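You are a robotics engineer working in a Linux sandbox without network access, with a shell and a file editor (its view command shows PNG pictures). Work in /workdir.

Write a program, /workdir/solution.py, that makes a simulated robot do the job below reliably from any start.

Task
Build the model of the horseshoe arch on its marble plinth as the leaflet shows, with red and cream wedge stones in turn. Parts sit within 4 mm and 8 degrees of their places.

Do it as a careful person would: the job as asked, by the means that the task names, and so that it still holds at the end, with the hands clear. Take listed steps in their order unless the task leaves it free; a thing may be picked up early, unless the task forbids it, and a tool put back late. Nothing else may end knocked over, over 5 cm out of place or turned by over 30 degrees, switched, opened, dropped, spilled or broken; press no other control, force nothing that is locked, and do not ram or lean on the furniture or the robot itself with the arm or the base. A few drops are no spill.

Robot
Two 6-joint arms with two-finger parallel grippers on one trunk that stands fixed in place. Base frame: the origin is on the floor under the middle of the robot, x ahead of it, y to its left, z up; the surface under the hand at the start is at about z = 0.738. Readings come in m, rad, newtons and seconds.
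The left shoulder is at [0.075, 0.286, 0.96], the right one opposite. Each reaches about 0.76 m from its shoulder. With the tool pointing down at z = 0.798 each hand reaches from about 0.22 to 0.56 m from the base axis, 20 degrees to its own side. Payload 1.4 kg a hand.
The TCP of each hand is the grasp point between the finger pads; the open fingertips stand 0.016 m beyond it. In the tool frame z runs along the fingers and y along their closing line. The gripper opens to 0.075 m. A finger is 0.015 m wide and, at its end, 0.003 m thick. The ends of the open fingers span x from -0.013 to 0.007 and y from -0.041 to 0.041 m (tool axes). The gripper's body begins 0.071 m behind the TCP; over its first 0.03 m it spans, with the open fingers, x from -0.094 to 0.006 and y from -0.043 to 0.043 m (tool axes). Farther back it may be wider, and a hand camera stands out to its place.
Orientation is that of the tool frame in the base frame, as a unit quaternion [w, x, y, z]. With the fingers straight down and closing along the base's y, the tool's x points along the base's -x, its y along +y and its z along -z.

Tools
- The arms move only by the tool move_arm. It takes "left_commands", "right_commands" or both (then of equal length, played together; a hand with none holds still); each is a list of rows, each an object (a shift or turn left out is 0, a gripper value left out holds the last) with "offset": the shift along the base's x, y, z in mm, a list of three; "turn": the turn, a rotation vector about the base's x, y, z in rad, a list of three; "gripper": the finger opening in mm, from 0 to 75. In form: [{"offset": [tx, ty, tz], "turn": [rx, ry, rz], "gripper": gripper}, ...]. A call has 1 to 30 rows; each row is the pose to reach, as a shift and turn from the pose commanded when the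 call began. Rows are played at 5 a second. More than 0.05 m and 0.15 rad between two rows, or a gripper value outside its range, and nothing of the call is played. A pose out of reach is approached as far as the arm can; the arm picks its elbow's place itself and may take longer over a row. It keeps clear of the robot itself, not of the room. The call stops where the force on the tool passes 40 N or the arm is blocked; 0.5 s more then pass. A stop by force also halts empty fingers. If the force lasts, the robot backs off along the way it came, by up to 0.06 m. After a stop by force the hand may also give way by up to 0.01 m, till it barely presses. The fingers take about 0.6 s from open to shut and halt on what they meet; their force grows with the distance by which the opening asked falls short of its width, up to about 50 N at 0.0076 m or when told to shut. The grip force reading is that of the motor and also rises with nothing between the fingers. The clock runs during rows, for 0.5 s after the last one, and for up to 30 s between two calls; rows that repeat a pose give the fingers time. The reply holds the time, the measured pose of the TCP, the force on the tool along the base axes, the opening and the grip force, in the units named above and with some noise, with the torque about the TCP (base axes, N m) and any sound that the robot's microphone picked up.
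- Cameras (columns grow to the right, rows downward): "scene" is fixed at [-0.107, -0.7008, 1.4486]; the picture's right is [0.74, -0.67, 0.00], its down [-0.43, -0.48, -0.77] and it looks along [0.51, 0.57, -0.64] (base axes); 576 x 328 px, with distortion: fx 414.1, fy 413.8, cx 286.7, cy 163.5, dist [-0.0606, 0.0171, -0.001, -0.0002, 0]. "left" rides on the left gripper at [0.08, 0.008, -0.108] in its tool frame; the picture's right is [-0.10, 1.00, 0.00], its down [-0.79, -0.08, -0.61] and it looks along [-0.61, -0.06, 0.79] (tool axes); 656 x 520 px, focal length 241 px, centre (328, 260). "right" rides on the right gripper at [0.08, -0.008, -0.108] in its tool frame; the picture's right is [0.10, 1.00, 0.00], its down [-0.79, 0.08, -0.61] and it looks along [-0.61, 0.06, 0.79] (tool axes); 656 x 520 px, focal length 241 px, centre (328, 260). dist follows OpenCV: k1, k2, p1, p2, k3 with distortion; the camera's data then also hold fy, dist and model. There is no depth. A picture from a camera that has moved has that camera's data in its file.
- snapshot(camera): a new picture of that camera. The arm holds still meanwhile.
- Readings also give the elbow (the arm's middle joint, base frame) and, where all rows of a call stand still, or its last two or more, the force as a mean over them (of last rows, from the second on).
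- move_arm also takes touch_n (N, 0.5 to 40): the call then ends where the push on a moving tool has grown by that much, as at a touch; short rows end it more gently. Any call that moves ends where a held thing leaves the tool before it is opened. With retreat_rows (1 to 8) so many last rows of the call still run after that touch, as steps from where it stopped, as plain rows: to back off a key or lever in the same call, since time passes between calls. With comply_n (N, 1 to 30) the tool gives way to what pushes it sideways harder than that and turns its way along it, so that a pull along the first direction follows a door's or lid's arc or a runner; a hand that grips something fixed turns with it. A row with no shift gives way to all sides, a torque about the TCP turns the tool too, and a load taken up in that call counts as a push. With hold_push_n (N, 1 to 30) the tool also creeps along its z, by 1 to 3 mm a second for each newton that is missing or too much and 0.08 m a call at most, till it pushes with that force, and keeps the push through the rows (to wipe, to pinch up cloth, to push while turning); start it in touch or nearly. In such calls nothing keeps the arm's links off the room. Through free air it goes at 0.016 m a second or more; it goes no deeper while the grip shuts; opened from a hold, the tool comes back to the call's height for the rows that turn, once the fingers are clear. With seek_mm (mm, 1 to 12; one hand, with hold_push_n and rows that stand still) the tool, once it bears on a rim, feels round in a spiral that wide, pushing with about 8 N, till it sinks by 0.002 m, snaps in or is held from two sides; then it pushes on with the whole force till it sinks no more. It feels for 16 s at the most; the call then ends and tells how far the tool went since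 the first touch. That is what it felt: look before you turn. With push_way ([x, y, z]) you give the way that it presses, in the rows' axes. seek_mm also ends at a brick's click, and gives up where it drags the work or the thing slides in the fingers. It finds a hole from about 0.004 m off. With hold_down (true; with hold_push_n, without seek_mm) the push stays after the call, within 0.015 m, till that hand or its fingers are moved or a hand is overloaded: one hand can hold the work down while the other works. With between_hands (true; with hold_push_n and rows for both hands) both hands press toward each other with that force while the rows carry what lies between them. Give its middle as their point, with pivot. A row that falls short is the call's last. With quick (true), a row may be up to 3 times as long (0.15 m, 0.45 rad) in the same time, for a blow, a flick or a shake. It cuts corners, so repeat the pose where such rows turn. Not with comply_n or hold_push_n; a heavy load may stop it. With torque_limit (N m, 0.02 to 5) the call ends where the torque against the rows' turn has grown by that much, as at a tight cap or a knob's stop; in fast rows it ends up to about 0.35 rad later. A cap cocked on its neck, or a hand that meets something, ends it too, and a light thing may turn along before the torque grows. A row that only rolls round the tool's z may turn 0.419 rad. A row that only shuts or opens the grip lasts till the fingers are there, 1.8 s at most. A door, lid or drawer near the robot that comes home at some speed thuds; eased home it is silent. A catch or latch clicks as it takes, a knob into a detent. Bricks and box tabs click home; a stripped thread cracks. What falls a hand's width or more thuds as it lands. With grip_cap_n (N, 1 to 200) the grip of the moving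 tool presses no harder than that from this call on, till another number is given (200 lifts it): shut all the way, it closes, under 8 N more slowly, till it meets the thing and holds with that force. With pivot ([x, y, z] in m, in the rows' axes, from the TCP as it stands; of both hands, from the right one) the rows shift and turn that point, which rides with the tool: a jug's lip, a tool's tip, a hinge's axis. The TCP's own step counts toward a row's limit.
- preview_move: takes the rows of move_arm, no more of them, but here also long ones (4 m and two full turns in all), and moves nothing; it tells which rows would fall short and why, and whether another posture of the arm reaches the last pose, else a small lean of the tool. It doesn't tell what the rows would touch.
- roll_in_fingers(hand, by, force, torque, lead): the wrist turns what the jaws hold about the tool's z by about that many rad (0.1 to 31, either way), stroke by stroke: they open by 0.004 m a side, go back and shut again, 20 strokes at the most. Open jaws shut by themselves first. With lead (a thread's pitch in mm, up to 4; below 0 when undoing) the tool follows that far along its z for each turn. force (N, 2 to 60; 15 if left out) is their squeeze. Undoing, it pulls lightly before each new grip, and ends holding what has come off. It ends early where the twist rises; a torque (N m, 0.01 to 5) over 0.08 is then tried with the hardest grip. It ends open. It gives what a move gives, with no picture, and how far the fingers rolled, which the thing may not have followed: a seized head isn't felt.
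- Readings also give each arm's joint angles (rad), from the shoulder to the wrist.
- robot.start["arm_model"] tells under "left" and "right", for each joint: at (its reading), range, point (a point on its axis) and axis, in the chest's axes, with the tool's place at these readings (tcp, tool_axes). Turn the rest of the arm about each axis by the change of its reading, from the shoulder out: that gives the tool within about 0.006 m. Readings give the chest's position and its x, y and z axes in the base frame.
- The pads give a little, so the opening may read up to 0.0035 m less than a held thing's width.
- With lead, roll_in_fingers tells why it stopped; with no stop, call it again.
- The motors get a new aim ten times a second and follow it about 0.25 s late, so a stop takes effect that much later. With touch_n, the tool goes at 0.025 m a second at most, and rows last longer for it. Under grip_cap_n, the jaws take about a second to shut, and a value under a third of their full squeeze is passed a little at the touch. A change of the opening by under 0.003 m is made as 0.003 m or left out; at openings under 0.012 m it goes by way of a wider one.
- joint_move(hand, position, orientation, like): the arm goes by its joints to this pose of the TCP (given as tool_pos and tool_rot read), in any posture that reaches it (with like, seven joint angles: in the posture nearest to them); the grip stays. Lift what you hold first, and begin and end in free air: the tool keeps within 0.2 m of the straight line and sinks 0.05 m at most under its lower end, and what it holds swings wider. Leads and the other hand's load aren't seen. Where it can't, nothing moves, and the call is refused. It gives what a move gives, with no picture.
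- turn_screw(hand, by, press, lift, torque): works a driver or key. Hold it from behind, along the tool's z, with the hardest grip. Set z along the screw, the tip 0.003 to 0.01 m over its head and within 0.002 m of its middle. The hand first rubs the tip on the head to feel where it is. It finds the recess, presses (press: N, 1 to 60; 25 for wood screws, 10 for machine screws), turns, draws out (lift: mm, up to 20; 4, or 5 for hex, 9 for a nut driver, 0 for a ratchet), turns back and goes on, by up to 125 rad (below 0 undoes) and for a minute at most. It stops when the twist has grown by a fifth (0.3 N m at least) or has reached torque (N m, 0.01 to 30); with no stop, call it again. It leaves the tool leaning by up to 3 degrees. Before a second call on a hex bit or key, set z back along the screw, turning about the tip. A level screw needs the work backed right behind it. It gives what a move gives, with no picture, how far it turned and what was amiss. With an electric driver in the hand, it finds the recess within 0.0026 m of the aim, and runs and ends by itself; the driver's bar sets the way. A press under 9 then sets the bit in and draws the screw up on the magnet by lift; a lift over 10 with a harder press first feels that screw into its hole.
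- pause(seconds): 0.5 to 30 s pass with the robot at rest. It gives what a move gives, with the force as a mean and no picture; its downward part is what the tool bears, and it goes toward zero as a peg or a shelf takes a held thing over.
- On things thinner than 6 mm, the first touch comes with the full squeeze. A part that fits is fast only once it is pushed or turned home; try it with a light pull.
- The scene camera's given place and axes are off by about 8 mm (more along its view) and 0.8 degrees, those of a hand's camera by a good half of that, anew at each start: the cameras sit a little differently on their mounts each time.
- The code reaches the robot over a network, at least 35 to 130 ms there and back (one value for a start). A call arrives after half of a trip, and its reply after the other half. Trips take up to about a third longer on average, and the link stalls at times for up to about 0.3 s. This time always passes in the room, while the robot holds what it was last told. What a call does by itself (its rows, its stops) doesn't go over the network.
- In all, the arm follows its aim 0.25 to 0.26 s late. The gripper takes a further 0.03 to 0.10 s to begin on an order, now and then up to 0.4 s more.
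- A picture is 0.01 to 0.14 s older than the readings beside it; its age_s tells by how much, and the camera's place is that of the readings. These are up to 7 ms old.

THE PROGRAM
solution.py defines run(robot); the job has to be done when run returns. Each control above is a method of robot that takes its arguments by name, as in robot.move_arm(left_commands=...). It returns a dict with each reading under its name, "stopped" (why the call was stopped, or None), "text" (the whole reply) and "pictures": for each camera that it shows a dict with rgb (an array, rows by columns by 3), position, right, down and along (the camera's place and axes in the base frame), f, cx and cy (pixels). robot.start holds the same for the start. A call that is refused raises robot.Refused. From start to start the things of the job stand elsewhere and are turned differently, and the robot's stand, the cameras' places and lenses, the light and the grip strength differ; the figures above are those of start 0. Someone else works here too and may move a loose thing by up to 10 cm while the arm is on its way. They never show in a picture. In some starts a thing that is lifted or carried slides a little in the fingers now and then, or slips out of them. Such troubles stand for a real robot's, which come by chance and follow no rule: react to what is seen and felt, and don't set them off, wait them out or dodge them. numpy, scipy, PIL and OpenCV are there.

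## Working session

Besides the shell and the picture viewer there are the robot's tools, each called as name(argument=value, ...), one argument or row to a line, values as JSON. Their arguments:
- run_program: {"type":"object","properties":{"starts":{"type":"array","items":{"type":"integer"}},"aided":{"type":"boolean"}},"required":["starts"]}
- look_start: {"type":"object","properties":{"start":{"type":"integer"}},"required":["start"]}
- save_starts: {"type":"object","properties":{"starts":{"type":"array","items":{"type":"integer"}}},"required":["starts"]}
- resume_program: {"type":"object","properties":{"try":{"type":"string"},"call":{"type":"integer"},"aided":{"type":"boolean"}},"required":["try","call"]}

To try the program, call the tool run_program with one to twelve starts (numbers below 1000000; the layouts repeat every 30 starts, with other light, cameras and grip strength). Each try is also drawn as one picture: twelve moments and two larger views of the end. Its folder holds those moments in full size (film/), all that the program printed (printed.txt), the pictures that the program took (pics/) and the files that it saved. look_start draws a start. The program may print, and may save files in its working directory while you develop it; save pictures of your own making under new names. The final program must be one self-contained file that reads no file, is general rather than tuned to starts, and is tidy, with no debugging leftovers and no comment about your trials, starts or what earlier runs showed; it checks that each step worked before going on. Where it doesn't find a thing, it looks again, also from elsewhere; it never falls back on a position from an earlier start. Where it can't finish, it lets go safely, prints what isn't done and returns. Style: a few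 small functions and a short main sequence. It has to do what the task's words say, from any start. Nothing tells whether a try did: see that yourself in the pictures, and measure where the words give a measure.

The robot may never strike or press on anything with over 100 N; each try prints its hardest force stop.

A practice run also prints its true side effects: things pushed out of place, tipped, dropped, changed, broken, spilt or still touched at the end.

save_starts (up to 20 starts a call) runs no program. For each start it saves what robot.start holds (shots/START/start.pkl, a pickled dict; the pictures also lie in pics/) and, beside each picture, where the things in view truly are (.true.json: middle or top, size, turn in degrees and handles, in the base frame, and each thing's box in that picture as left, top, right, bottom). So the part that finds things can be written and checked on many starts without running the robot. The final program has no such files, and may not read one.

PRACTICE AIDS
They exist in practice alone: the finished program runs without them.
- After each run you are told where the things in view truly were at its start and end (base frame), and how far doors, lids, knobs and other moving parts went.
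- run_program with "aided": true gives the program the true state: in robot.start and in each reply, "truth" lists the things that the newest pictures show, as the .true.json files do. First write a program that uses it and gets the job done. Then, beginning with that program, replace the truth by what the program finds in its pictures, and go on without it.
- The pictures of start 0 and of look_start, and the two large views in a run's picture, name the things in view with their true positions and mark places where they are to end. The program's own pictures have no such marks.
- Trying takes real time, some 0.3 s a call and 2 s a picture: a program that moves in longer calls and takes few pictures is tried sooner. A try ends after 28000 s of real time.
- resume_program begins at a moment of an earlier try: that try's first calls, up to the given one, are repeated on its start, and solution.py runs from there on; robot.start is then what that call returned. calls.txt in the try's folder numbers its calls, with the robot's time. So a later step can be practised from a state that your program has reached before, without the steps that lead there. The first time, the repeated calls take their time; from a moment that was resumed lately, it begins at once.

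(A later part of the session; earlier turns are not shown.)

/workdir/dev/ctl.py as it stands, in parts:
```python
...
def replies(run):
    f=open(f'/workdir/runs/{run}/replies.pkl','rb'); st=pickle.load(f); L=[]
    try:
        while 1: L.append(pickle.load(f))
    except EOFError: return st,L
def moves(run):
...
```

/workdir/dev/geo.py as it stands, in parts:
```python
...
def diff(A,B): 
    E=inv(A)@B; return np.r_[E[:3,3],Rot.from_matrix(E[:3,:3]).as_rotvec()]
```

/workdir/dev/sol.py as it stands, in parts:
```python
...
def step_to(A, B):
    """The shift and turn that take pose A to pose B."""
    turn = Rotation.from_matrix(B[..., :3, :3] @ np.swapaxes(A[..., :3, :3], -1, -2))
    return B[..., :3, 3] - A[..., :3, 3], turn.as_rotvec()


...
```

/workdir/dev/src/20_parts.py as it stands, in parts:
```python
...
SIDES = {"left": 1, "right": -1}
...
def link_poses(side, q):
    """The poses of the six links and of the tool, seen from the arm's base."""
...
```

```bash
cd /workdir/dev; cat src/60_acting.py
```

```text
# ---------------------------------------------------------------- moving an arm

GRIP_FORCE = 25
DITHER = np.array([10, 12, -13, 11, 10, 10]) * 1e-3  # joint swings that just overcome the friction
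SLIDE = (5, 0.5, 5, 40, 200, 40)  # how a part may shift between the pads


class Arm(ArmModel):
    """Moves an arm to true poses."""

    def __init__(self, robot, belief, hand):
        super().__init__(belief, hand, robot.start)
        self.robot, self.command, self.goal = robot, tool_pose(robot.start, hand), self.pose()
        self.trim = np.zeros((2, 3))  # the shift and turn that make up for what the arm falls short
        self.load, self.parked = None, False
        self.failures = []  # tool poses at which a step did not work
        self.rest = self.socket @ pose(turn=self.side * Z) @ pose((0.25, 0, 0.07), -0.2 * Y) @ POINTING_DOWN

    def play(self, poses, opening=None, **options):
        """Commands poses as they are read; a stop raises a Setback."""
        for first in range(0, len(poses), 30):
            some = poses[first:first + 30]
            grip = {} if opening is None else {"gripper": float(min(opening / MM, 75))}
            rows = [{"offset": (shift / MM).tolist(), "turn": turn.tolist(), **grip}
                    for shift, turn in zip(*step_to(self.command, some))]
            try:
                reply = self.robot.move_arm(**{self.hand + "_commands": rows}, **options)
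            except self.robot.Refused as refusal:
                raise Setback(f"a move was refused: {refusal}") from refusal
            reached = tool_pose(reply, self.hand)
            self.read(reached)
            self.width, self.command, self.parked = reply[self.hand + "_width"], some[-1], False
            if reply["stopped"] or norm(step_to(reached, self.command)[0]) > 0.025:
                self.command, self.goal = reached, self.pose()
                raise Setback(reply["stopped"] or "the arm fell short")

    def posture(self, T):
        q = self.joints_for(moved(T, *self.trim))
        return q - sag(self.side, q.reshape(-1, 6).mean(0))

    def follow(self, postures, goal, opening=None):
        self.goal = goal
        limited = postures.clip(LOWEST + (0, 0, -0.05, 0, 0, 0), HIGHEST)
        self.play(self.socket @ link_poses(self.side, limited)[:, -1], opening)

    def glide(self, T, step=0.008, dither=0.45, settle=0.0):
        """Moves straight to T.  Dither on the way and fading dither at the end unstick the joints."""
        shift, turn = step_to(self.goal, T)
        count = int(max(norm(shift) / step, norm(turn) / 0.06)) + 1
        fading = np.linspace(settle, 0, int(12 * settle) + 1)
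        share = np.r_[np.arange(1, count + 1) / count, np.ones(len(fading))][:, None]
        swing = np.r_[np.full(count, dither), fading] * (-1) ** np.arange(len(share))
        self.follow(self.posture(moved(self.goal, share * shift, share * turn)) + np.outer(swing, DITHER), T)

    def travel(self, T, room, opening=None):
        """Moves to T round whatever is in the way, and slowly where it comes near."""
        balls = finger_balls(self.width, opening or self.width)[::3]
        if self.load:
            points = self.load.kind.shape.skin
            points = apply(self.load.relative(), points[::len(points) // 60])
            balls = np.r_[balls, np.c_[points, np.zeros(len(points))]]
        way = route(self, room, solve_joints(self.side, inv(self.socket) @ self.command), self.posture(T), balls)
        if way is None:
            raise Setback("there is no free way for the arm")
        fine = np.concatenate([np.linspace(a, b, 50) for a, b in zip(way, way[1:])])
        links = self.links(fine)
        strides = room.clearance(links[1:], balls, 0.05).clip(min=0.006) * 0.8
        shifts, turns = (norm(step, axis=1) for step in step_to(links[:-1, -1], links[1:, -1]))
        rows = np.r_[0, np.max([shifts / strides, turns / 0.13, np.abs(np.diff(fine, axis=0)).max(1) / 0.17], 0).cumsum()]
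        count = int(rows[-1]) + 3
        speed = np.minimum(np.arange(1, count + 1), np.arange(count, 0, -1)).clip(max=3)
        times = speed.cumsum() / speed.sum() * rows[-1]
        self.follow(np.transpose([np.interp(times, rows, joint) for joint in fine.T]), T, opening)

    def open(self, opening):
        if abs(self.width - min(opening, OPEN)) > 3 * MM:
            self.play(np.array([self.command]), opening)

    def shut(self):
        self.play(np.array([self.command] * 3), 0, grip_cap_n=GRIP_FORCE)

    def learn_trim(self):
        self.trim += 0.25 * np.clip(step_to(self.pose(), self.goal), [[-0.003], [-0.015]], [[0.003], [0.015]])
        self.trim *= 0.9


# ---------------------------------------------------------------- looking, taking and leaving

class Hands:
    """What both arms can do, with the help of their cameras."""

    def __init__(self, robot):
        self.robot, self.world, self.steps = robot, World(), building_steps()
        self.arms = [Arm(robot, self.world.belief, hand) for hand in SIDES]
        self.seats = [seat for step in self.steps for seat in step]
        self.looks = []

    def travel(self, arm, T, opening=None):
        other = self.arms[arm is self.arms[0]]
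        if T is not arm.rest:
            self.park(other)
        arm.travel(T, Room(surface(self.world.standing()), arm_surface(other)), opening)

    def park(self, arm):
        if not arm.parked:
            self.travel(arm, arm.rest)
            arm.parked = True

    def look(self, arm):
        view = self.world.observe(arm, self.robot.snapshot(camera=arm.hand)["pictures"][arm.hand])
        if arm.load:
            self.world.belief.loosen(arm.load.slot, (0.15, 0.03, 0.15, 1, 4, 1))
            self.world.realign(view, arm.load, SLIDE)
        return view

    def look_at(self, point, arms=None, ideal=None):
        used = [eye for target, eye in self.looks if norm(target - point) < 0.08]
        arm, T = viewpoint(self.world, arms or self.arms, point, used, ideal)
        self.looks.append((point, (T @ arm.mount)[:3, 3] if arm else point))
        if arm:
            self.travel(arm, T)
            return self.look(arm)

    def inspect(self, parts, arms=None):
        """Measures seated parts from the front; one that neither shows nor bears another is lost."""
        world, unseen = self.world, parts
        for attempt in range(4):
            point = np.mean([part.middle() for part in unseen], 0)
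            view = self.look_at(point, None if attempt else arms, apply(world.plinth.pose(), (0, -0.25, 0.27)))
            for part in unseen if view else ():
                world.belief.loosen(part.slot, 0.5 * part.seat.doubt)
                world.realign(view, part, 5 * part.seat.doubt)
            unseen = [part for part in unseen if not (view and part.shows())]
            if not unseen:
                return
        gone = [part for part in unseen if not any(
            other.seat.rests_on(part.seat) for other in parts if other not in unseen)]
        if gone:
            self.lose(gone, "is not on its seat")

    def lose(self, parts, why):
        for part in parts:
            self.world.forget(part)
        self.world.upset = True
        raise Setback(f"the {parts[0].kind.name} {why}")

    def check_load(self, arm):
        if arm.width < 12 * MM:
            part, arm.load = arm.load, None
            self.lose([part], "slipped out of the fingers")

    def steer(self, arm, target, tolerance, tries=2):
        """Brings the tool to target(), which every picture tells better."""
        for _ in range(tries):
            if leeway(arm.posture(target())) < -0.03:
                raise Setback("the place is out of reach")
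            arm.glide(target(), 0.006, settle=1)
            self.look(arm)
            arm.learn_trim()
            shift, turn = step_to(arm.pose(), target())
            if np.hypot(norm(shift * (1, 1, 0.6)), 0.04 * norm(turn)) < tolerance:
                break

    def pick(self, station, choice):
        arm, grasp, width = station.hold(choice)
        part, planned = station.owner, station.owner.pose()
        square, opening = inv(planned) @ station.pose, OPEN if station.wide else width + GAPE

        def target(shift=0 * Z):
            if part not in self.world.parts or not part.kind.near(planned, part.pose(), 0.006, 0.12):
                raise Setback(f"the {part.kind.name} is not where it was")
            upright = part.kind.round and abs(planned[2, 2]) > 0.9
            return moved((moved(planned, (part.pose() - planned)[:3, 3]) if upright else part.pose()) @ square @ grasp, shift)

        self.travel(arm, target(station.shifts[0]), opening)
        self.look(arm)
        way_out = [target(shift) for shift in station.shifts[-2::-1]]
        if part.amiss():
            self.lose([part], "does not show where it was")
        try:
            arm.glide(way_out[-1], settle=0.6)
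            self.steer(arm, target, (1.1 if part.kind is FOOT else 1.8) * MM)
            held = inv(arm.pose()) @ target() @ inv(grasp)
            arm.shut()
            if not -5 * MM < arm.width - width < (25 if station.wide else 4) * MM:
                arm.open(opening)
                self.lose([part], "was not between the fingers")
            shift, turn = step_to(inv(grasp), held)
            doubt = (3, 1, 3, 150, 50, 150) if station.wide else (0.7, 0.3, 0.7, 12, 20, 12)
            part.attach(arm, moved(inv(grasp), shift * (1, 0, 1), turn * Y), doubt, PINCH)
            arm.load, part.seat = part, None
            way_out = [moved(arm.goal, shift) for shift in station.shifts[-2::-1]]
        finally:
            for T in way_out:
                arm.glide(T)
        self.check_load(arm)
        self.look(arm)

    def part_in(self, seat):
        return next((part for part in self.world.parts if part.seat is seat), None)

    def target_of(self, seat):
        """A seat's pose in the plinth's frame; the panel follows the springers, the stones the panel."""
        if seat.kind is TYMPANUM:
            right, left = (apply(self.part_in(s).relative(), -0.02 * X)[1] for s in self.steps[3])
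            return moved(seat.local, (right + left) / 2 * Y, (right - left) / 0.104 * Z)
        if seat.kind in STONES:
            panel = self.steps[4][0]
            return self.part_in(panel).relative() @ inv(panel.local) @ seat.local
        return seat.local

    def place(self, station, choice):
        """Brings the held part to a seat or to a stop on the table, and lets go once it is there."""
        arm, grasp, _ = station.hold(choice)
        part, seat, plinth = arm.load, station.owner, self.world.plinth
        part.local = part.local @ inv(grasp @ part.relative())  # the same pose, as the plan sees it

        def target(shift):
            self.check_load(arm)
            goal = plinth.pose() @ self.target_of(seat) if seat else station.pose
            if not part.kind.near(goal, station.pose, 0.008, 0.1):
                raise Setback("the plinth was moved")
            if seat and part.amiss() or not part.kind.near(part.relative(), inv(grasp), 0.003, 0.1):
                raise Setback(f"the {part.kind.name} slid in the fingers")
            return moved(goal, shift) @ inv(part.relative())

        self.travel(arm, target(station.shifts[0]))
        self.look(arm)
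        way_out = [target(shift) for shift in station.shifts[-2::-1]]
        try:
            if seat:
                self.insert(arm, station, target)
            else:
                arm.glide(target(station.shifts[-1]), 0.005, settle=0.5)
            self.check_load(arm)
            arm.open(arm.width + GAPE - 2 * MM)
            arm.load, part.seat, part.judged_from = None, seat, np.inf
            if seat:
                part.attach(plinth, self.target_of(seat), seat.doubt)
            else:
                part.attach(None, station.pose, 1.5 * ON_TABLE)
        finally:
            for T in way_out:
                arm.glide(T)
        view = self.look(arm)
        if seat:
            self.world.realign(view, part, 4 * seat.doubt)
            if not (part.kind.round and part.shows()):
                self.inspect([part] if part.kind.round else self.arch(), [arm])

    def arch(self):
        """The seated parts that can still be knocked out of place."""
        seats = self.seats[8:] if self.part_in(self.seats[8]) else self.steps[3]
        return [part for part in map(self.part_in, seats) if part]

    def insert(self, arm, station, target):
        """Takes the held part onto its rod or into its groove; where it stops short, aims anew."""
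        aim, home = station.shifts[1:]
        way, axes = unit(aim - home), self.world.plinth.pose()[:3, :3]
        for aside in np.array([0 * Y, 0 * Y, Y, -Y, 2 * Y, -2 * Y]) @ axes.T * MM:
            self.steer(arm, lambda: target(aim + aside), 1.3 * MM)
            if norm(aim - home) < 0.02:
                if self.advance_to(arm, target, home + aside, way, station.owner.slack):
                    return
            elif self.advance_to(arm, target, aim + aside - 0.012 * way, way, 3.5 * MM) \
                    and self.advance_to(arm, target, home, way, station.owner.slack):
                return
        raise Setback(f"the {station.kind.name} did not go in")

    def advance_to(self, arm, target, shift, way, slack):
        """Moves in against the way, gently; gives whether the part got to the shift."""
        beyond = 0
        for _ in range(3):
            T = target(shift - beyond * way)
            arm.glide(T, max(1.5 * MM, norm(step_to(arm.goal, T)[0]) / 20), settle=0.5)
            self.look(arm)
            short = step_to(target(shift) @ pose(PINCH), arm.pose() @ pose(PINCH))[0]
            if short @ way < slack and norm(short) < slack + 3 * MM:
                return True
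            if short @ way > 5 * MM and beyond:
                break
            beyond += 1 * MM
        return False

    def carry(self, parts, seats):
        """Does the next pick or place that brings one of the parts to a seat, or else aside."""
        stations, choices = plan_transfer(self.world, self.arms, parts, seats)
        if stations:
            held = parts[0].parent in self.arms
            try:
                (self.place if held else self.pick)(stations[held], choices[0])
            except Setback:
                arm, grasp, _ = stations[held].hold(choices[0])
                arm.failures.append(stations[held].pose @ grasp)
                raise
        return bool(stations)

    def set_aside(self, part, depth=3):
        """Moves a part to a free spot, and before it whatever keeps the hand from it."""
        if part.parent in self.arms or self.carry([part], []):
            return self.carry([part], [])
        return depth and not part.seat and self.make_room(part, depth - 1)

    def make_room(self, part, depth=3):
        others = blockers(self.world, self.arms, part)
        arm = min(self.arms, key=lambda arm: norm(arm.socket[:3, 3] - part.middle()))
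        lane = part.middle() + np.outer(np.linspace(0, 0.25, 50), unit(arm.socket[:3, 3] - part.middle()))
        self.world.reserved += [lane + 0.03 * Y, lane - 0.03 * Y] * bool(others)
        return any(self.set_aside(other, depth) for other in others)

    def push_home(self, part):
        """Pushes a low stone that stands out back against the panel, with shut fingers."""
        home = self.world.plinth.pose() @ self.target_of(part.seat)
        out = home[:3, 2] * (1, 1, 0)
        others = Room(surface(thing for thing in self.world.standing() if thing is not part))
        station = Station(OUTER_FACE, home, self.arms, others, (0.025 * out, 0 * out)).check()
        if np.isinf(station.costs.min()):
            return False
        arm, grasp, _ = station.hold(station.costs.min(2).argmin())
        arm.failures.append(home @ grasp)  # should it be needed again, another way is tried

        def target(gap):
            return moved(self.world.plinth.pose() @ self.target_of(part.seat) @ grasp, gap * out)

        self.travel(arm, moved(target(0.03), 0.01 * Z), 1 * MM)
        self.look(arm)
        self.steer(arm, lambda: target(0.015), 1.5 * MM)
        try:
            arm.glide(target(-1.5 * MM), 1 * MM, settle=0.5)
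        finally:
            arm.glide(target(0.03))
        self.inspect(self.arch(), [arm])
        return True

    def pull_rod(self, x, shift):
        """Takes the rod at x low down and draws it by the shift, and the plinth with it."""
        world = self.world

        def rod():
            return world.plinth.pose() @ pose(x * X)

        station = Station(ROD, rod(), self.arms, Room(surface(world.standing())), (0.1 * Z, 0 * Z)).check()
        station.costs += Station(ROD, moved(rod(), shift), self.arms, Room(surface(world.loose() + [world.leaflet])),
                                 (0.1 * Z, 0 * Z)).check().costs
        if np.isinf(station.costs.min()):
            return False
        arm, grasp, width = station.hold(station.costs.min(2).argmin())
        self.travel(arm, moved(rod() @ grasp, (ROD_TOP * MM + 0.03 - grasp[2, 3]) * Z), width + GAPE)
        above = arm.goal
        self.look(arm)
        try:
            self.steer(arm, lambda: rod() @ grasp, 1.5 * MM)
            arm.shut()
            end = moved(arm.goal, shift)
            arm.glide(end, 0.003)
            arm.glide(moved(end, step_to(arm.pose(), end)[0] * (1, 1, 0)), 0.002)
            arm.glide(moved(end, step_to(end, arm.pose())[0] * (1, 1, 0)), 0.002)
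        finally:
            arm.open(width + GAPE)
            arm.glide(moved(arm.goal, (above - arm.goal)[2, 3] * Z))
        axis = unit(rod()[:3, 3] + shift - apply(world.plinth.pose(), -x * X)) * np.sign(x)
        world.plinth.attach(None, pose(rod()[:3, 3] + shift - x * axis, np.arctan2(axis[1], axis[0]) * Z), 4 * ON_TABLE)
        self.look(arm)
        return True


# ---------------------------------------------------------------- the job

class Builder(Hands):
    def __init__(self, robot):
        super().__init__(robot)
        self.stand = None  # the plinth's pose when its reach was last checked
        self.next_stand, self.pushes = None, 0

    def survey(self):
        """Finds the plinth and the leaflet, and learns both arms' errors from them."""
        world = self.world
        for arm in self.arms:
            arm.open(OPEN)
        for y in (0.01, -0.01, -0.35, 0.35, -0.15, 0.15, -0.55, 0.55) * 2:
            if not world.plinth:
                self.look_at(np.array([0.5, y, TABLE]), [self.arms[y < 0]])
        if not world.plinth:
            raise Setback("the plinth was not found")
        for arm in sorted(self.arms, key=lambda arm: arm.parked):
            for i, (x, y) in enumerate([(0, 0), (0, 0), (0, 0), (0, 0.2), (0.15, 0.2), (-0.15, 0.2)] * 2):
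                if i < 3 or arm.rough() or not world.leaflet:
                    self.look_at(apply(world.plinth.pose(), (x, y, 0.07)), [arm])
        if not world.leaflet:
            raise Setback("the leaflet, which the arms have to avoid, was not found")

    def search(self):
        """Looks round until every part is accounted for, or the whole table has been seen twice."""
        world, tried = self.world, []
        sights = list(world.cells[[290, 70, 290, 70, 180, 180, 340, 20], [55, 55, 130, 130, 45, 125, 90, 90]]) * 2
        while world.missing() and sights:
            unsure = [part for part in world.loose() if not part.confirmed()
                      and part.kind in world.missing() and tried.count(part) < 2]
            if unsure:
                hand = min(self.arms, key=lambda arm: arm.parked).pose()[:3, 3]
                tried.append(min(unsure, key=lambda part: norm(part.middle() - hand)))
                self.look_at(tried[-1].middle())
            else:
                self.look_at(np.r_[(world.lost_at or sights).pop(0)[:2], TABLE + 0.015])
            world.upset |= len(sights) <= 8
        for part in world.loose():
            if not part.confirmed():
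                world.forget(part)
        world.lost_at.clear()
        world.expected = {kind: min(count, sum(part.kind is kind for part in world.parts))
                          for kind, count in STOCK.items()}
        world.ground = world.ground or [*apply(world.plinth.pose(), PLINTH.shape.pieces[0])[:, :2],
                                        *(part.middle()[:2] for part in world.parts)]

    def draw_plinth_near(self):
        """If a seat is out of reach, shifts the plinth, by less than 5 cm and 30 degrees."""
        world = self.world
        if self.next_stand is None:
            self.next_stand = plan_stand(world, self.arms, free_grasps(self.steps))
        if self.next_stand is not None:
            world.reserved = [sweep(world.plinth.pose(), self.next_stand)]
            for part in in_the_way(world, world.reserved[0]):
                self.set_aside(part)
            for _ in range(6):
                shifts = {x: apply(self.next_stand - world.plinth.pose(), x * X) for x in (ROD_X * MM, -ROD_X * MM)}
                x = max(shifts, key=lambda x: norm(shifts[x]))
                if norm(shifts[x]) < 0.007 or not self.pull_rod(x, shifts[x] * min(1, 0.035 / norm(shifts[x]))):
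                    break
        world.reserved, self.next_stand = [], None

    def fetch_shut_in(self):
        """Brings out the parts that the growing model would keep the hands from."""
        world = self.world
        for part in world.loose():
            last = max(i for i, seat in enumerate(self.seats) if seat.kind is part.kind)
            model = [apply(world.plinth.pose() @ seat.local, seat.kind.shape.skin) for seat in self.seats[:last]]
            bare = surface([world.plinth, world.leaflet])
            if part in world.parts and (cost_to_take(self.arms, part, np.concatenate([bare, *model]))
                                        > cost_to_take(self.arms, part, bare) + 2):
                self.set_aside(part)

    def prepare(self):
        """Makes sure that all parts are known and, each time the plinth stands anew, within reach."""
        world = self.world
        if not world.leaflet:
            self.survey()
        self.search()
        if self.stand is None or not PLINTH.near(self.stand, world.plinth.pose(), 0.01, 0.1):
            self.draw_plinth_near()
            self.fetch_shut_in()
            self.stand = world.plinth.pose()

    def sits(self, seat):
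        part = self.part_in(seat)
        angle = 0.045 if seat.kind is SPRINGER and part in self.arch() else 0.11
        return bool(part) and seat.kind.near(part.relative(), seat.local, 3 * MM, angle)

    def open_seats(self):
        """The seats that the first unfinished step still has to fill."""
        return next(filter(None, ([seat for seat in step if not self.sits(seat)] for step in self.steps)), [])

    def mend(self, seats):
        """Pushes back a low stone, or takes off what was built on top of a seat that needs work."""
        for seat in seats:
            part = self.part_in(seat)
            if part and seat in self.steps[5] + self.steps[6] and self.pushes < 6:
                if 1.5 * MM < apply(inv(self.target_of(seat)), part.relative()[:3, 3])[2] < 0.012:
                    self.pushes += 1
                    if self.push_home(part):
                        return True
        step = next(i for i, step in enumerate(self.steps) if seats[0] in step)
        above = [part for later in self.steps[step + 1:] for part in map(self.part_in, later) if part]
        return bool(above) and self.set_aside(above[-1])

    def advance(self):
        """Does one more move toward the finished model; gives False when none is left to do."""
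        self.looks.clear()
        held = [arm.load for arm in self.arms if arm.load]
        for part in held:
            self.check_load(part.parent)
        if not held:
            self.prepare()
            for arm in sorted(self.arms, key=lambda arm: arm.parked):
                if not self.open_seats():
                    self.inspect(self.arch(), [arm])
        seats = self.open_seats()
        if not held and (not seats or self.mend(seats)):
            return bool(seats)
        parts = held or [part for part in map(self.part_in, seats) if part][:1] or self.world.loose(seats[0].kind)
        if not parts:
            self.world.expected, self.world.upset = dict(STOCK), True
            raise Setback(f"a {seats[0].kind.name} was not found")
        seats = [seat for seat in seats if self.part_in(seat) in (None, *parts) and seat.kind is parts[0].kind]
        if seats and not (held and held[0].amiss()) and self.carry(parts, seats):
            return True
        return self.set_aside(held[0]) if held else any(self.make_room(part) for part in parts)

    def let_go(self):
        """Puts down what a hand still holds; gives False when there is no more to do."""
        return any(self.set_aside(arm.load) for arm in self.arms if arm.load)


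def persist(move, patience):
    """Repeats a move until it has no more to do, or the same thing has gone wrong too often."""
    setbacks = []
    for _ in range(200):
        try:
            if not move():
                return
        except Setback as setback:
            print("Setback:", setback)
            setbacks.append(str(setback))
            if setbacks.count(str(setback)) > patience or len(setbacks) > 5 * patience:
                return


def run(robot):
    builder = Builder(robot)
    persist(builder.advance, 8)
    persist(builder.let_go, 2)
    left = [seat.kind.name for seat in builder.seats if not builder.sits(seat)]
    print("Not in place: " + ", ".join(left) if left else "The arch is built.")
```

```bash
cd /workdir/dev; sed -n 40,56p src/40_finding.py; cat hooks.py; cat cfg.json; cat ed.py; cat lg.sh; ls; ls /workdir/runs | tail -15
```

```text
    def redness_at(self, points):
        return sample(self.redness, self.view.project(points), outside=np.nan)

    def refine(self, kind, T, sigma, stages):
        """Fits a pose to the edges; gives the match, the pose and the share that is in sight."""
        middle = apply(T, kind.shape.middle)
        blinds = [(shape, back) for shape, back in self.blinds if shape.hides(
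            apply(back, self.view.eye), apply(back, middle[None]), kind.shape.radius)[0]]
        twists = np.eye(6)
        twists[:3, 3:] = np.cross(middle, np.eye(3)).T
        for reaches in stages:
            pixels, normals, flow, share = self.view.outline(kind.shape, T, blinds, 140)
            if len(pixels) < 20:
                return 0, T, 0
            z, _, support = self.view.fit(pixels, normals, flow @ twists * sigma * 1e-3, 0.3, np.zeros(6), reaches)
            shift, turn = (z * sigma * 1e-3).reshape(2, 3)
"""dev only: logging, overlays, checkpoints"""
import os,time,pickle,traceback,json,io,types,sys
import numpy as np, cv2
from numpy.linalg import norm,inv
np.set_printoptions(precision=1,suppress=True,linewidth=200)

def named(G):
    d={k:v for k,v in G.items() if isinstance(v,type) and v.__module__==G['__name__'] or isinstance(v,(G['Kind'],G['Shape']))}
    for k,v in list(d.items()):
        if isinstance(v,G['Kind']): d[k+'.shape']=v.shape
    return d
def dump(G,obj,path,robot):
    ids={id(v):k for k,v in named(G).items()}; ids[id(robot)]='robot'
    ids.update({id(s):f'seat{i}' for i,s in enumerate(obj.seats)})
    class P(pickle.Pickler):
        def persistent_id(self,o): return ids.get(id(o))
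    with open(path,'wb') as f: P(f).dump(obj)
def load(G,path,robot=None):
    d=named(G); d['robot']=robot
    d.update({f'seat{i}':s for i,s in enumerate(s for st in G['building_steps']() for s in st)})
    class U(pickle.Unpickler):
        def persistent_load(self,k): return d[k]
    return U(open(path,'rb')).load()
def short(kind): return kind.name.replace('column ','').split()[0]
def overlay(G,world,view,rgb,scale=2):
    im=cv2.resize(np.ascontiguousarray(rgb[...,::-1]),None,fx=scale,fy=scale,interpolation=cv2.INTER_CUBIC)
    shapes=[(t,t.kind.shape,inv(t.pose())) for t in world.things()]
    hand=[(s,inv(T)) for s,T in view.arm.blinds()]
    for t in world.things():
        px=view.outline(t.kind.shape,t.pose(),hand+[(s,b) for o,s,b in shapes if o is not t],300)[0]
        c=(0,255,0) if (t.match or 0)>G['GOOD_MATCH'] else (0,255,255) if (t.match or 0)>G['FAIR_MATCH'] else (255,0,255)
        for u,v in (px+.5)*scale-.5: cv2.circle(im,(int(round(u*4)),int(round(v*4))),2,c,-1,cv2.LINE_AA,2)
        if len(px): cv2.putText(im,f"{short(t.kind)[:3]}{int(100*(t.match or 0))}",tuple(int(x) for x in px[px[:,1].argmin()]*scale-(20,6)),0,.4,c)
    return im

class Proxy:
    def __init__(self,robot):
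        self.r=robot; self.start=robot.start; self.Refused=robot.Refused; self.n=0; self.pics=0; self.t=robot.start['time']; self.last=None; self.truth={}
        self.rec=open('replies.pkl','wb'); pickle.dump(robot.start,self.rec)
    def __getattr__(self,name):
        def call(**kw):
            self.n+=1
            r=getattr(self.r,name)(**kw); self.last=r; self.t=r.get('time',self.t)
            if r.get('pictures'): self.pics+=1
            if r.get('truth'): self.truth=r['truth']
            pickle.dump((self.n,name,kw,{k:({c:{a:b for a,b in p.items() if a!='rgb'} for c,p in v.items()} if k=='pictures' else v) for k,v in r.items()}),self.rec); self.rec.flush()
            return r
        return call

def install(G):
    B=G['Builder']; real=G['run']; S=types.SimpleNamespace(robot=None,depth=0,t0=time.time(),b=None)
    cfg=json.load(open('/workdir/dev/cfg.json'))
    def log(*a):
        with open('log.txt','a') as f: print(f"{S.robot.n:4d} {S.robot.t:5.0f} {time.process_time():4.0f} "+' '*S.depth,*a,file=f)
    G['log']=log
    def show(a):
        if isinstance(a,G['Station']): return f"St({short(a.kind)} {(a.pose[:3,3]*1e3).round()}{' wide' if a.wide else ''})"
        if isinstance(a,G['Thing']): return f"{short(a.kind)}{(a.middle()[:2]*1e3).round()}"
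        if isinstance(a,G['Seat']): return f"seat{S.b.seats.index(a)}"
        if isinstance(a,G['ArmModel']): return a.hand
        if isinstance(a,np.ndarray) and a.size>16 or isinstance(a,list) and len(a)>6: return '.'
        if isinstance(a,np.ndarray): return str(((a[:3,3] if a.ndim==2 else a)*1e3).round())
        if isinstance(a,(list,tuple)): return '['+' '.join(map(show,a))+']'
        if isinstance(a,(float,np.floating)): return f'{a:.4g}'
        if isinstance(a,(int,str,bool,np.integer,np.bool_,type(None))): return str(a)
        return '.'
    def trace(owner,name,extra=None):
        f=owner[name] if isinstance(owner,dict) else getattr(owner,name,None)
        if f is None: return
        def g(*a,**k):
            log(name,*[show(x) for x in a if show(x)!='.'],extra(*a) if extra else ''); S.depth+=1
            try:
                r=f(*a,**k)
                if r is not None and show(r)!='.': log('->',show(r))
                return r
            except G['Setback'] as e:
                if not getattr(e,'logged',0): log('!! SETBACK',e); e.logged=1
                raise
            finally: S.depth-=1
        if isinstance(owner,dict): owner[name]=g
        else: setattr(owner,name,g)
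    def grasp(b,st,ch,*_):
        arm,g,w=st.hold(ch); T=st.pose@g
        return f"{arm.hand} tilt {np.degrees(np.arccos(-T[2,2])):.0f} grip {G['apply'](g,G['PINCH'])*1e3} w{w*1e3:.0f} cost {st.costs.min(2).ravel()[ch]:.1f} q {np.degrees(arm.joints_for(T)).round()}"
    for n in cfg.get('trace',[]): trace(B,n,grasp if n in('pick','place') else None)
    for n in ('plan_transfer','plan_stand','blockers'): trace(G,n)
    for n in ('forget','find_plinth'): trace(G['World'],n)
    look=B.look
    def look2(self,arm,*a,**k):
        v=look(self,arm,*a,**k); w=self.world; sh,tu=G['step_to'](arm.goal,arm.pose())
        near=sorted([t for t in w.parts if t.match is not None],key=lambda t:norm(t.middle()-arm.pose()[:3,3]))[:2]
        low=[t for t in w.things() if t.match is not None and t.match<G['FAIR_MATCH'] and t.share>.5]
        f=lambda t:f"{short(t.kind)[:3]} {t.match:.2f}/{t.share:.1f}"
        log(f"pic{S.robot.pics} {arm.hand[0]} off {sh*1e3} {(tu*1e3).round()} w{arm.width*1e3:.1f} n{len(w.parts)}",*[f(t) for t in ([w.plinth] if w.plinth and w.plinth.match else [])+near],'LOW' if low else '',*[show(t) for t in low],
            f"load {w.belief.mean[arm.load.slot]*1e3}" if arm.load else '')
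        if cfg.get('overlay',1):
            os.makedirs('ov',exist_ok=True); cv2.imwrite(f'ov/{S.robot.pics:03d}.jpg',overlay(G,w,v,S.robot.last['pictures'][arm.hand]['rgb']),[1,88])
        return v
    B.look=look2
    insp=B.inspect
    def insp2(self,parts,*a):
        insp(self,parts,*a)
        log('  arch',*[f"s{self.seats.index(p.seat)}{((p.relative()-p.seat.local)[:3,3]*1e3)}{np.degrees(p.kind.offset(p.relative(),p.seat.local)[1]):.0f}m{100*(p.match or 0):.0f}".replace(' ',',').replace(',,',',').replace('[,','[') for p in parts])
    B.inspect=insp2
    adv=B.advance
    def adv2(self):
        S.b=self; os.makedirs('state',exist_ok=True); dump(G,self,f'state/{S.robot.n}.pkl',S.robot); log('== advance')
        done=sum(p.seat is not None for p in self.world.parts)
        if done>=cfg.get('stop_after',99) or os.path.exists('/workdir/STOP') or os.path.exists('STOP') or S.robot.t>cfg.get('max_time',6000): raise KeyboardInterrupt
        return adv(self)
    B.advance=adv2
    init=B.__init__
    def init2(self,robot):
        if cfg.get('state') and robot.start['time']>0:
            self.__dict__.update(load(G,cfg['state'],robot).__dict__); robot.n=int(os.path.basename(cfg['state'])[:-4])
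            for a in self.arms: a.__dict__.setdefault('failures',[])
            self.__dict__.setdefault('pushes',0); self.__dict__.setdefault('next_stand',None)
            if cfg.get('patch'): exec(cfg['patch'],G,{'self':self})
        else: init(self,robot)
        S.b=self
    B.__init__=init2
    def run(robot):
        S.robot=Proxy(robot); cv2.setNumThreads(1)
        said=[]; G['print']=lambda *a:(said.append(' '.join(map(str,a))),log('PRINT',*a))
        try: real(S.robot)
        except KeyboardInterrupt: said.append('stopped by dev')
        except Exception: log(traceback.format_exc()); said.append(traceback.format_exc()[-500:])
        for i,s in enumerate(S.b.seats):
            p=S.b.part_in(s)
            if p: log('END seat',i,short(p.kind),(G['apply'](p.relative(),p.kind.shape.middle)-G['apply'](s.local,p.kind.shape.middle))*1e3,np.degrees(p.kind.offset(p.relative(),s.local)[1]).round(1))
        print(f"{len(said)-1} setbacks; calls {S.robot.n} pics {S.robot.pics} cpu {time.process_time():.0f} MB {__import__('resource').getrusage(0).ru_maxrss>>10} real {time.time()-S.t0:.0f};",said[-1] if said else '')
    return run
{"max_time":2600,"trace":["survey","look_at","inspect","pick","place","advance_to","push_home","set_aside","make_room","pull_rod","draw_plinth_near","fetch_shut_in"]}
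import glob
def F(n): return glob.glob(f'/workdir/dev/src/{n}_*.py')[0] if isinstance(n,int) else n
def sub(p,a,b):
    p=F(p); s=open(p).read(); assert s.count(a)==1,(p,a,s.count(a)); open(p,'w').write(s.replace(a,b))
def between(p,a,b,new):
    p=F(p); s=open(p).read(); assert s.count(a)==1,(a,s.count(a)); i=s.index(a); j=s.index(b,i+1) if b else len(s); open(p,'w').write(s[:i]+new+s[j:])
#!/bin/bash
# lg.sh RUN from to [width] [grep -v pattern]
awk -v a=$2 -v b=$3 '$1>=a && $1<=b {$2="";$3="";print}' /workdir/runs/$1/log.txt | grep -vE "${5:-== advance|-> True|plan_transfer|END seat}" | sed -E 's/ +/ /g; s/\[ /[/g; s/\. / /g; s/\.\]/]/g' | cut -c1-${4:-140}
__pycache__
ba.py
base.py
build.py
cfg.json
cols.py
ctl.py
ctl2.py
dith.py
dry.py
e1.py
ed.py
fing.py
fing2.py
fitcams.py
geo.py
hook.py
hooks.py
kin.py
kin2.py
lg.sh
mont.py
res.py
res2.py
rp.py
sol.py
src
st.py
t17.py
t63.py
t69.py
tall.sh
tl.py
tmap.py
tmem.py
tp.py
tp2.py
tplan.py
tr.py
tr2.py
ts.py
txt.py
015_start12
015_start9
016_start0
016_start12
017_start9
018_start60
018_start61
018_start62
018_start63
018_start64
018_start66
018_start67
018_start68
018_start69
018_start70
```

```bash
cd /workdir/dev; cat st.py ts.py rp.py; cat build.py
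```

```text
"""load a checkpoint: from st import *; b=state(run,n)"""
from ctl import *
import sol,hooks,glob,json,time
G=vars(sol)
def state(run,n=None):
    if n is None: n=max(int(f.split('/')[-1][:-4]) for f in glob.glob(f'/workdir/runs/{run}/state/*.pkl'))
    b=hooks.load(G,f'/workdir/runs/{run}/state/{n}.pkl')
    for a in b.arms: a.__dict__.setdefault('failures',[])
    return b
def pictures(run):
    st,L=replies(run); out={}; w={h:st[h+'_width'] for h in SIDES}
    files=[f for f in sorted(glob.glob(f'/workdir/runs/{run}/pics/*.png'),key=lambda f:int(f.split('/')[-1].split('_')[0])) if not f.split('/')[-1].startswith('000')]
    files=files[-sum(l[1]=='snapshot' for l in L):]
    for n,name,kw,r in L:
        if name=='snapshot':
            h=kw['camera']; out[len(out)+1]=(h,r['pictures'][h],files[len(out)],w[h])
        else: w={h:r[h+'_width'] for h in SIDES}
    return out
def see(b,P,i,out=None):
    h,p,f,w=P[i]; p=dict(p,rgb=cv2.imread(f)[...,::-1]); arm=b.arms[h=='right']; arm.width=w
    v=b.world.observe(arm,p)
    if out: cv2.imwrite('/workdir/tmp/m.png',hooks.overlay(G,b.world,v,p['rgb']))
    return v
def calls(run):
    """call number of each picture"""
    return {i+1:l[0] for i,l in enumerate(l for l in replies(run)[1] if l[1]=='snapshot')}
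def checkpoints(run): return sorted(int(f.split('/')[-1][:-4]) for f in glob.glob(f'/workdir/runs/{run}/state/*.pkl'))
"""ts.py RUN [from to]: true offsets of parts from their seats, printed when they change"""
from ctl import *
SE=[s for st in building_steps() for s in st]
MID=[apply(s.local,s.kind.shape.middle) for s in SE]
MID[8]=np.array([0,0,.1843])
def offsets(T,P):
    out={}
    for t in T:
        c=apply(inv(P),t['centre'])
        for i,s in enumerate(SE):
            if t['name']==s.kind.name and norm(c-MID[i])<.015: out[i]=(c-MID[i])*1e3,t['tilt']-abs(np.degrees(np.arccos(s.local[2,2]))),(t['yaw']-np.degrees(np.arctan2(P[1,0],P[0,0]))+90)%180-90
    return out
def track(run):
    st,L=replies(run); P=None
    for n,name,kw,r in [(0,'snapshot',0,st)]+L:
        T=r.get('truth') or []; T=T['things'] if isinstance(T,dict) else T
        for t in T:
            if t['name'].startswith('marble'): P=pose(np.array(t['centre'])-.08*Z,np.radians(t['yaw']-180*(t['yaw']>0))*Z)
        if name=='snapshot' and P is not None: yield n,offsets(T,P),T,P
if __name__=='__main__':
    a,b=map(int,sys.argv[2:4]) if len(sys.argv)>2 else (0,9999); last={}
    for n,O,T,P in track(sys.argv[1]):
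        ch=[i for i in O if i>=6 and (i not in last or norm(O[i][0]-last[i][0])>1.6 or abs(O[i][2]-last[i][2])>1.5)]
        for i in ch: last[i]=O[i]
        if ch and a<=n<=b: print(f'@{n}',*[f"s{i}({O[i][0][0]:.0f},{O[i][0][1]:.0f},{O[i][0][2]:.0f})t{O[i][1]:.0f}y{O[i][2]:.0f}".replace('-0','0').replace('t0','').replace('y0','') for i in sorted(ch)],end=' ')
    print()
"""rp.py RUN from to: per call: rows, commanded shift, reached shift, force, width"""
from ctl import *
import sys
run,a,b=sys.argv[1],int(sys.argv[2]),int(sys.argv[3])
st,L=replies(run); last=st
np.set_printoptions(precision=0,suppress=True,linewidth=200)
for n,name,kw,r in L:
    if name!='move_arm': continue
    h='left' if 'left_commands' in kw else 'right'; rows=kw[h+'_commands']
    if a<=n<=b:
        I=lambda v:np.rint(v).astype(int)
        print(n,h[0],len(rows),'cmd',I(rows[-1]['offset']),'got',I((np.array(r[h+'_tool_pos'])-last[h+'_tool_pos'])*1e3),'at',I(np.array(r[h+'_tool_pos'])*1e3),'F',I(r[h+'_force']),'w%.1f'%(r[h+'_width']*1e3),(r['stopped'] or '')[:200],[l for l in r['text'].split('\n') if 'sound' in l or 'hear' in l] or '')
    last=r
"""joins dev/src into dev/sol.py; with an argument also writes solution.py (final: plain; else with the dev hook)"""
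import glob,sys
s=''.join(open(f).read() for f in sorted(glob.glob('/workdir/dev/src/*.py'))).rstrip()+'\n'
open('/workdir/dev/sol.py','w').write(s)
if len(sys.argv)>1:
    open('/workdir/solution.py','w').write(s if sys.argv[1]=='final' else s+'\n\n'+open('/workdir/dev/hook.py').read())
```

```bash
cd /workdir/dev; export OMP_NUM_THREADS=1; cat t69.py; cat res.py; python - <<'E'
from ctl import *
import glob
for run in sorted(glob.glob('/workdir/runs/01[5-8]_*')):
    run=run.split('/')[-1]
    try: st,L=replies(run)
    except Exception as e: continue
    print(run,[(n,'l' if 'left_commands' in kw else 'r',r['stopped'][:28]) for n,name,kw,r in L if r.get('stopped')])
E
grep -c "fell short" /workdir/runs/018*/log.txt
```

```text
from st import *
b=state('018_start69',157); w=b.world
for p in w.loose(sol.CAPITAL): print(p.pose().round(3))
st,L=replies('018_start69')
for m,name,kw,r in L:
    if m in (132,134,136): print(m,[(t['name'][:10],t['centre'],t['tilt']) for t in (r['truth']['things'] if isinstance(r['truth'],dict) else r['truth']) if 'cap' in t['name']])
from ctl import *
import glob,re
def torques(side,q):
    links = link_poses(side, q); axes = np.einsum("ijk,ik->ij", links[:6, :3, :3], joint_axes(side)[:6]); t = np.zeros(6)
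    for i, (centre, weight) in enumerate(WEIGHTS, 2):
        t[:i] += (np.cross(apply(links[i - 1], centre) - links[:i, :3, 3], -weight * Z) * axes[:i]).sum(1)
    return t,(np.cross(apply(links[6],PINCH)-links[:6,:3,3],-Z)*axes).sum(1)
rows=[]
for k,run in enumerate(sorted(glob.glob('/workdir/runs/%s_*'%sys.argv[1]))):
    run=run.split('/')[-1]
    for n,h,Q,q,r in moves(run):
        a,b=link_poses(SIDES[h],np.array([Q[-1],q]))[:,-1]; sh,tu=step_to(a,b)
        if norm(sh)>.025: print(run,'first lag at',n,sh*1e3,np.degrees(Q[-1]),np.degrees(q)); break
        if len(Q)>13:
            d2=np.diff(Q[-13:,5],2); 
            if np.all(d2[1:]*d2[:-1]<0) and abs(d2[0])>.033:
                t,u=torques(SIDES[h],q); rows.append(np.r_[k,SIDES[h],n,r[h+'_width']*1e3,r[h+'_gripper_force'],(q-Q[-1])*1e3,t,u,q,sh*1e3,tu*1e3])
A=np.array(rows); np.save('../tmp/res.npy',A)
w=A[:,3]; g=A[:,4]>8; mad=lambda d:1.48*np.median(abs(d-np.median(d,0)),0)
for name,m in (('empty',~g),('shaft',g&(w<25)),('30',g&(w>29)&(w<31)),('tym',g&(w>36.5)&(w<37.15)),('foot',g&(w>37.15)&(w<39)),('cap',g&(w>40))):
    d=A[m,5:11]; u=A[m,17:23]
    print(name,m.sum(),'med',np.median(d,0),'mad',mad(d),'lever',np.median(u,0)*1e3,'\n    cart',np.median(A[m,29:],0),mad(A[m,29:]))
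015_start0 []
015_start12 []
015_start9 []
017_start9 []
018_start60 []
018_start61 [(65, 'r', 'stopped in row 7 (right hand'), (595, 'r', 'stopped in row 9 (right hand')]
018_start62 []
018_start63 []
018_start64 [(263, 'r', 'stopped in row 7 (right hand')]
018_start66 []
018_start67 [(840, 'l', 'stopped in row 18 (left hand')]
018_start68 [(734, 'r', 'stopped in row 30 (right han')]
018_start69 [(130, 'r', 'stopped in row 6 (right hand')]
018_start70 []
/workdir/runs/018_start60/log.txt:0
/workdir/runs/018_start61/log.txt:8
/workdir/runs/018_start62/log.txt:18
/workdir/runs/018_start63/log.txt:0
/workdir/runs/018_start64/log.txt:18
/workdir/runs/018_start66/log.txt:2
/workdir/runs/018_start67/log.txt:8
/workdir/runs/018_start68/log.txt:6
/workdir/runs/018_start69/log.txt:0
/workdir/runs/018_start70/log.txt:2
```

```bash
cd /workdir/dev; export OMP_NUM_THREADS=1; cat ctl.py; python - <<'E'
from ctl import *
np.set_printoptions(precision=1,suppress=True,linewidth=200)
for run,n0 in (('018_start61',65),('018_start69',130),('018_start64',263)):
    st,L=replies(run)
    print([r['text'][:700] for n,name,kw,r in L if n==n0])
    k=0
    for n,h,Q,q,r in moves(run):
        if n>=n0 and h=='right' and k<14:
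            a,b=link_poses(SIDES[h],np.array([Q[-1],q]))[:,-1]; sh,tu=step_to(a,b)
            d2=np.diff(Q[-13:,5],2)
            settled=len(Q)>13 and np.all(d2[1:]*d2[:-1]<0) and abs(d2[0])>.033
            if settled and r[h+'_gripper_force']<8: print(n,sh*1e3,tu*1e3); k+=3
E
```

```text
import sys,pickle; sys.path.insert(0,'/workdir/dev')
from sol import *
np.set_printoptions(precision=1,suppress=True,linewidth=200)
def replies(run):
    f=open(f'/workdir/runs/{run}/replies.pkl','rb'); st=pickle.load(f); L=[]
    try:
        while 1: L.append(pickle.load(f))
    except EOFError: return st,L
def moves(run):
    st,L=replies(run); cmd={h:tool_pose(st,h) for h in SIDES}
    for n,name,kw,r in L:
        if name!='move_arm': continue
        for h,s in SIDES.items():
            rows=kw.get(h+'_commands')
            if not rows: continue
            P=np.array([moved(cmd[h],np.array(x['offset'])*MM,x['turn']) for x in rows]); S=inv(pose((.06,.3*s,.96)))
            Q=solve_joints(s,S@P); q=solve_joints(s,S@tool_pose(r,h)); cmd[h]=P[-1]
            if r['stopped']: cmd[h]=tool_pose(r,h); continue
            yield n,h,Q,q,r
if __name__=='__main__':
  for run in sys.argv[1:]:
    D={h:[] for h in SIDES}
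    for n,h,Q,q,r in moves(run):
        if len(Q)>15 and 18e-3<abs(Q[-15,1]-Q[-14,1])<30e-3 and abs(Q[-1,1]-Q[-2,1])<2e-3 and (Q[-15,1]-Q[-14,1])*(Q[-14,1]-Q[-13,1])<0:
            D[h].append(np.r_[(q-Q[-1])*1e3,(sag(SIDES[h],q)[1]-.002)/GIVE[1]])
    for h in D:
        d=np.array(D[h])
        for lo,hi in ((0,7),(7,9),(9,20)):
            e=d[(d[:,6]>lo)&(d[:,6]<=hi),:6]
            if len(e)>2: print(run,h[0],lo,len(e),'mean',e.mean(0),'sd',e.std(0))
["time: 146.2\nleft_tool_pos: [0.1991, 0.4974, 1.0231]\nleft_tool_rot: [0.065, -0.482, 0.872, 0.046]\nleft_force: [0.5, -0.2, -0.1]\nleft_moment: [-0.03, 0.0, -0.01]\nleft_width: 0.075\nleft_gripper_force: 0.1\nleft_joint angles: [-0.949, -0.08, 0.0, 1.714, 1.349, 1.599, 0.059]\nleft_elbow: [0.059, 0.2989, 1.2231]\nright_tool_pos: [0.5133, 0.0444, 0.9225]\nright_tool_rot: [-0.296, 0.718, -0.554, -0.302]\nright_force: [-13.3, -4.3, -1.9]\nright_moment: [-0.03, -0.04, -0.08]\nright_width: 0.0179\nright_gripper_force: 0.0\nright_joint angles: [0.489, 1.023, 0.0, 0.654, 1.079, 0.768, -1.175]\nright_elbow: [0.2772, -0.1852, 1.0981]\nright joints allow a turn about the tool's z of: [0.349, -0.873]\nchest position: [-"]
87 [1.2 0.8 0.3] [ 8.3 -6.4 -3.8]
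89 [1.2 1.1 0.5] [ 8.  -8.7 -5.2]
111 [ 0.1  0.6 -2.7] [ 2.7  0.5 -1. ]
159 [-1.1  0.9 -4.1] [ 4.1  1.6 -2.6]
161 [-1.7  0.8 -4.2] [ 4.9  1.5 -2.5]
["time: 316.7\nleft_tool_pos: [0.2122, 0.5134, 1.0311]\nleft_tool_rot: [0.101, -0.486, 0.867, 0.049]\nleft_force: [0.4, 0.1, -0.2]\nleft_moment: [0.0, 0.01, -0.04]\nleft_width: 0.0352\nleft_gripper_force: 0.0\nleft_joint angles: [-0.962, -0.059, 0.0, 1.663, 1.312, 1.571, 0.061]\nleft_elbow: [0.0631, 0.304, 1.2237]\nright_tool_pos: [0.4149, -0.18, 0.8929]\nright_tool_rot: [0.116, -0.527, 0.838, 0.079]\nright_force: [2.4, 1.7, -0.5]\nright_moment: [-0.02, 0.0, 0.02]\nright_width: 0.0292\nright_gripper_force: 0.0\nright_joint angles: [0.316, 0.372, 0.0, 1.712, 0.866, 1.361, -0.785]\nright_elbow: [0.17, -0.2641, 1.2061]\nright joints allow a turn about the tool's z of: [2.967, -1.222]\nchest position: [-0.0, -0.000"]
["time: 604.5\nleft_tool_pos: [0.1996, 0.5102, 1.0404]\nleft_tool_rot: [0.074, -0.473, 0.876, 0.063]\nleft_force: [0.0, 0.5, 0.1]\nleft_moment: [-0.02, 0.04, 0.0]\nleft_width: 0.0418\nleft_gripper_force: 0.0\nleft_joint angles: [-0.96, -0.056, 0.0, 1.621, 1.386, 1.616, 0.026]\nleft_elbow: [0.0631, 0.3039, 1.2239]\nright_tool_pos: [0.5451, -0.4156, 0.829]\nright_tool_rot: [0.398, 0.262, 0.873, -0.11]\nright_force: [0.2, 0.1, -1.6]\nright_moment: [-0.05, -0.06, -0.01]\nright_width: 0.0102\nright_gripper_force: 0.1\nright_joint angles: [-0.161, 0.562, 0.0, 1.941, -0.171, 1.866, 0.293]\nright_elbow: [0.2179, -0.326, 1.1831]\nright joints allow a turn about the tool's z of: [1.745, -2.443]\nchest position: [-0.0001,"]
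271 [-1.3 -0.3 -0.7] [-1.9  0.9  1.7]
273 [ 0.2 -0.8  2.2] [-0.4 -0.2  2.3]
501 [-1.  -0.4 -0.1] [ 1.1 -0.7 -2.4]
549 [ 0.7 -0.2  0.9] [0.6 1.4 1.9]
551 [-0.7  0.3  0.1] [0.7 0.5 3.2]
```

```bash
cd /workdir/dev; export OMP_NUM_THREADS=1; cp -r src ../tmp/src_v2; python - <<'E'
from ctl import *
for run in ('018_start61','018_start69','018_start64','018_start67','018_start68'):
    st,L=replies(run)
    for n,name,kw,r in L:
        if r.get('stopped'): print(run,n,r['stopped'],[k for k in r if not k.startswith(('left','right','chest'))], r.get('sound'))
E
grep -n "slipped" ../runs/018*/log.txt | cut -c1-120; grep -n "\.local\|\.pivot\|\.attach\|Frame(\|Thing(" src/*.py | cut -c1-170
```

```text
018_start61 65 stopped in row 7 (right hand): the held thing left the tool; the commanded pose is now the measured one ['stopped', 'text', 'time', 'heard', 'stopped in row 7 (right hand)', 'truth', 'pictures'] None
018_start61 595 stopped in row 9 (right hand): the force on the tool passed its limit at 51 N (the readings are from after the stop); the commanded pose is now the measured one ['stopped', 'text', 'time', 'stops so far', 'stopped in row 9 (right hand)', 'truth', 'pictures'] None
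018_start69 130 stopped in row 6 (right hand): the held thing left the tool; the commanded pose is now the measured one ['stopped', 'text', 'time', 'heard', 'stopped in row 6 (right hand)', 'truth', 'pictures'] None
018_start64 263 stopped in row 7 (right hand): the held thing left the tool; the commanded pose is now the measured one ['stopped', 'text', 'time', 'stopped in row 7 (right hand)', 'truth', 'pictures'] None
018_start67 840 stopped in row 18 (left hand): the force on the tool passed its limit at 50 N (the readings are from after the stop); the commanded pose is now the measured one ['stopped', 'text', 'time', 'stops so far', 'stopped in row 18 (left hand)', 'truth', 'pictures'] None
018_start68 734 stopped in row 30 (right hand): the force on the tool passed its limit at 99 N (the readings are from after the stop); the commanded pose is now the measured one ['stopped', 'text', 'time', 'heard', 'stops so far', 'stopped in row 30 (right hand)', 'truth', 'pictures'] None
../runs/018_start61/log.txt:74:  67   150   34   !! SETBACK the column foot slipped out of the fingers
../runs/018_start61/log.txt:75:  67   150   34  PRINT Setback: the column foot slipped out of the fingers
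../runs/018_start64/log.txt:231: 263   604   96  PRINT Setback: the springer block slipped out of the fingers
../runs/018_start69/log.txt:134: 132   321   60   !! SETBACK the column capital slipped out of the fingers
../runs/018_start69/log.txt:135: 132   321   60  PRINT Setback: the column capital slipped out of the fingers
src/20_parts.py:124:        self.kind, self.local = kind, pose(np.multiply(place, MM), turn)
src/20_parts.py:129:        (x, _, z), (other_x, _, other_z) = self.local[:3, 3], other.local[:3, 3]
src/30_belief.py:41:        self.attach(parent, local, sigma)
src/30_belief.py:44:        self.parent, self.local = parent, local
src/30_belief.py:45:        self.pivot = local[:3, 3] if pivot is None else pivot
src/30_belief.py:51:        T[:3, 3] = self.pivot + error[:3] - T[:3, :3] @ self.pivot
src/30_belief.py:52:        return T @ self.local
src/30_belief.py:63:        J[:3, self.slot[3:]] = np.cross(apply(above, self.pivot), axes.T).T
src/30_belief.py:67:class Thing(Frame):
src/30_belief.py:105:        self.base = Frame(belief, self.socket, (4, 4, 10, 10, 10, 10))
src/30_belief.py:108:        self.camera = Frame(belief, self.mount, (3.5, 3.5, 3.5, 5, 5, 5), self)
src/30_belief.py:109:        self.outline = Thing(belief, OPEN_HAND, np.eye(4), (0.1, 0.1, 0.1, 1, 1, 1), self)
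src/40_finding.py:249:            self.plinth.attach(None, level, 3 * ON_TABLE)
src/40_finding.py:251:            self.plinth = Thing(self.belief, PLINTH, level, (40, 40, 0, 0, 0, 100))
src/40_finding.py:264:            self.leaflet = self.leaflet or Thing(self.belief, LEAFLET, level, 0)
src/40_finding.py:265:            self.leaflet.attach(None, level, (5, 5, 0.5, 2, 2, 20))
src/40_finding.py:294:                old.attach(None, moved(old.pose(), (T - old.pose())[:3, 3]), 3 * ON_TABLE)
src/40_finding.py:296:        part = Thing(self.belief, kind, T, 6 * ON_TABLE)
src/50_planning.py:225:    goals = [Station(kind, world.plinth.pose() @ seat.local, arms, room, shifts @ axes, cost, seat)
src/50_planning.py:260:            built.append(apply(ground @ seat.local, kind.shape.skin))
src/50_planning.py:262:                tools = (seat.local @ kind.likes @ kind.grasps[kind.costs < 1.2, None]).reshape(-1, 4, 4)
src/60_acting.py:190:            part.attach(arm, moved(inv(grasp), shift * (1, 0, 1), turn * Y), doubt, PINCH)
src/60_acting.py:206:            return moved(seat.local, (right + left) / 2 * Y, (right - left) / 0.104 * Z)
src/60_acting.py:209:            return self.part_in(panel).relative() @ inv(panel.local) @ seat.local
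src/60_acting.py:210:        return seat.local
src/60_acting.py:216:        part.local = part.local @ inv(grasp @ part.relative())  # the same pose, as the plan sees it
src/60_acting.py:239:                part.attach(plinth, self.target_of(seat), seat.doubt)
src/60_acting.py:241:                part.attach(None, station.pose, 1.5 * ON_TABLE)
src/60_acting.py:362:        world.plinth.attach(None, pose(rod()[:3, 3] + shift - x * axis, np.arctan2(axis[1], axis[0]) * Z), 4 * ON_TABLE)
src/60_acting.py:436:            model = [apply(world.plinth.pose() @ seat.local, seat.kind.shape.skin) for seat in self.seats[:last]]
src/60_acting.py:456:        return bool(part) and seat.kind.near(part.relative(), seat.local, 3 * MM, angle)
```

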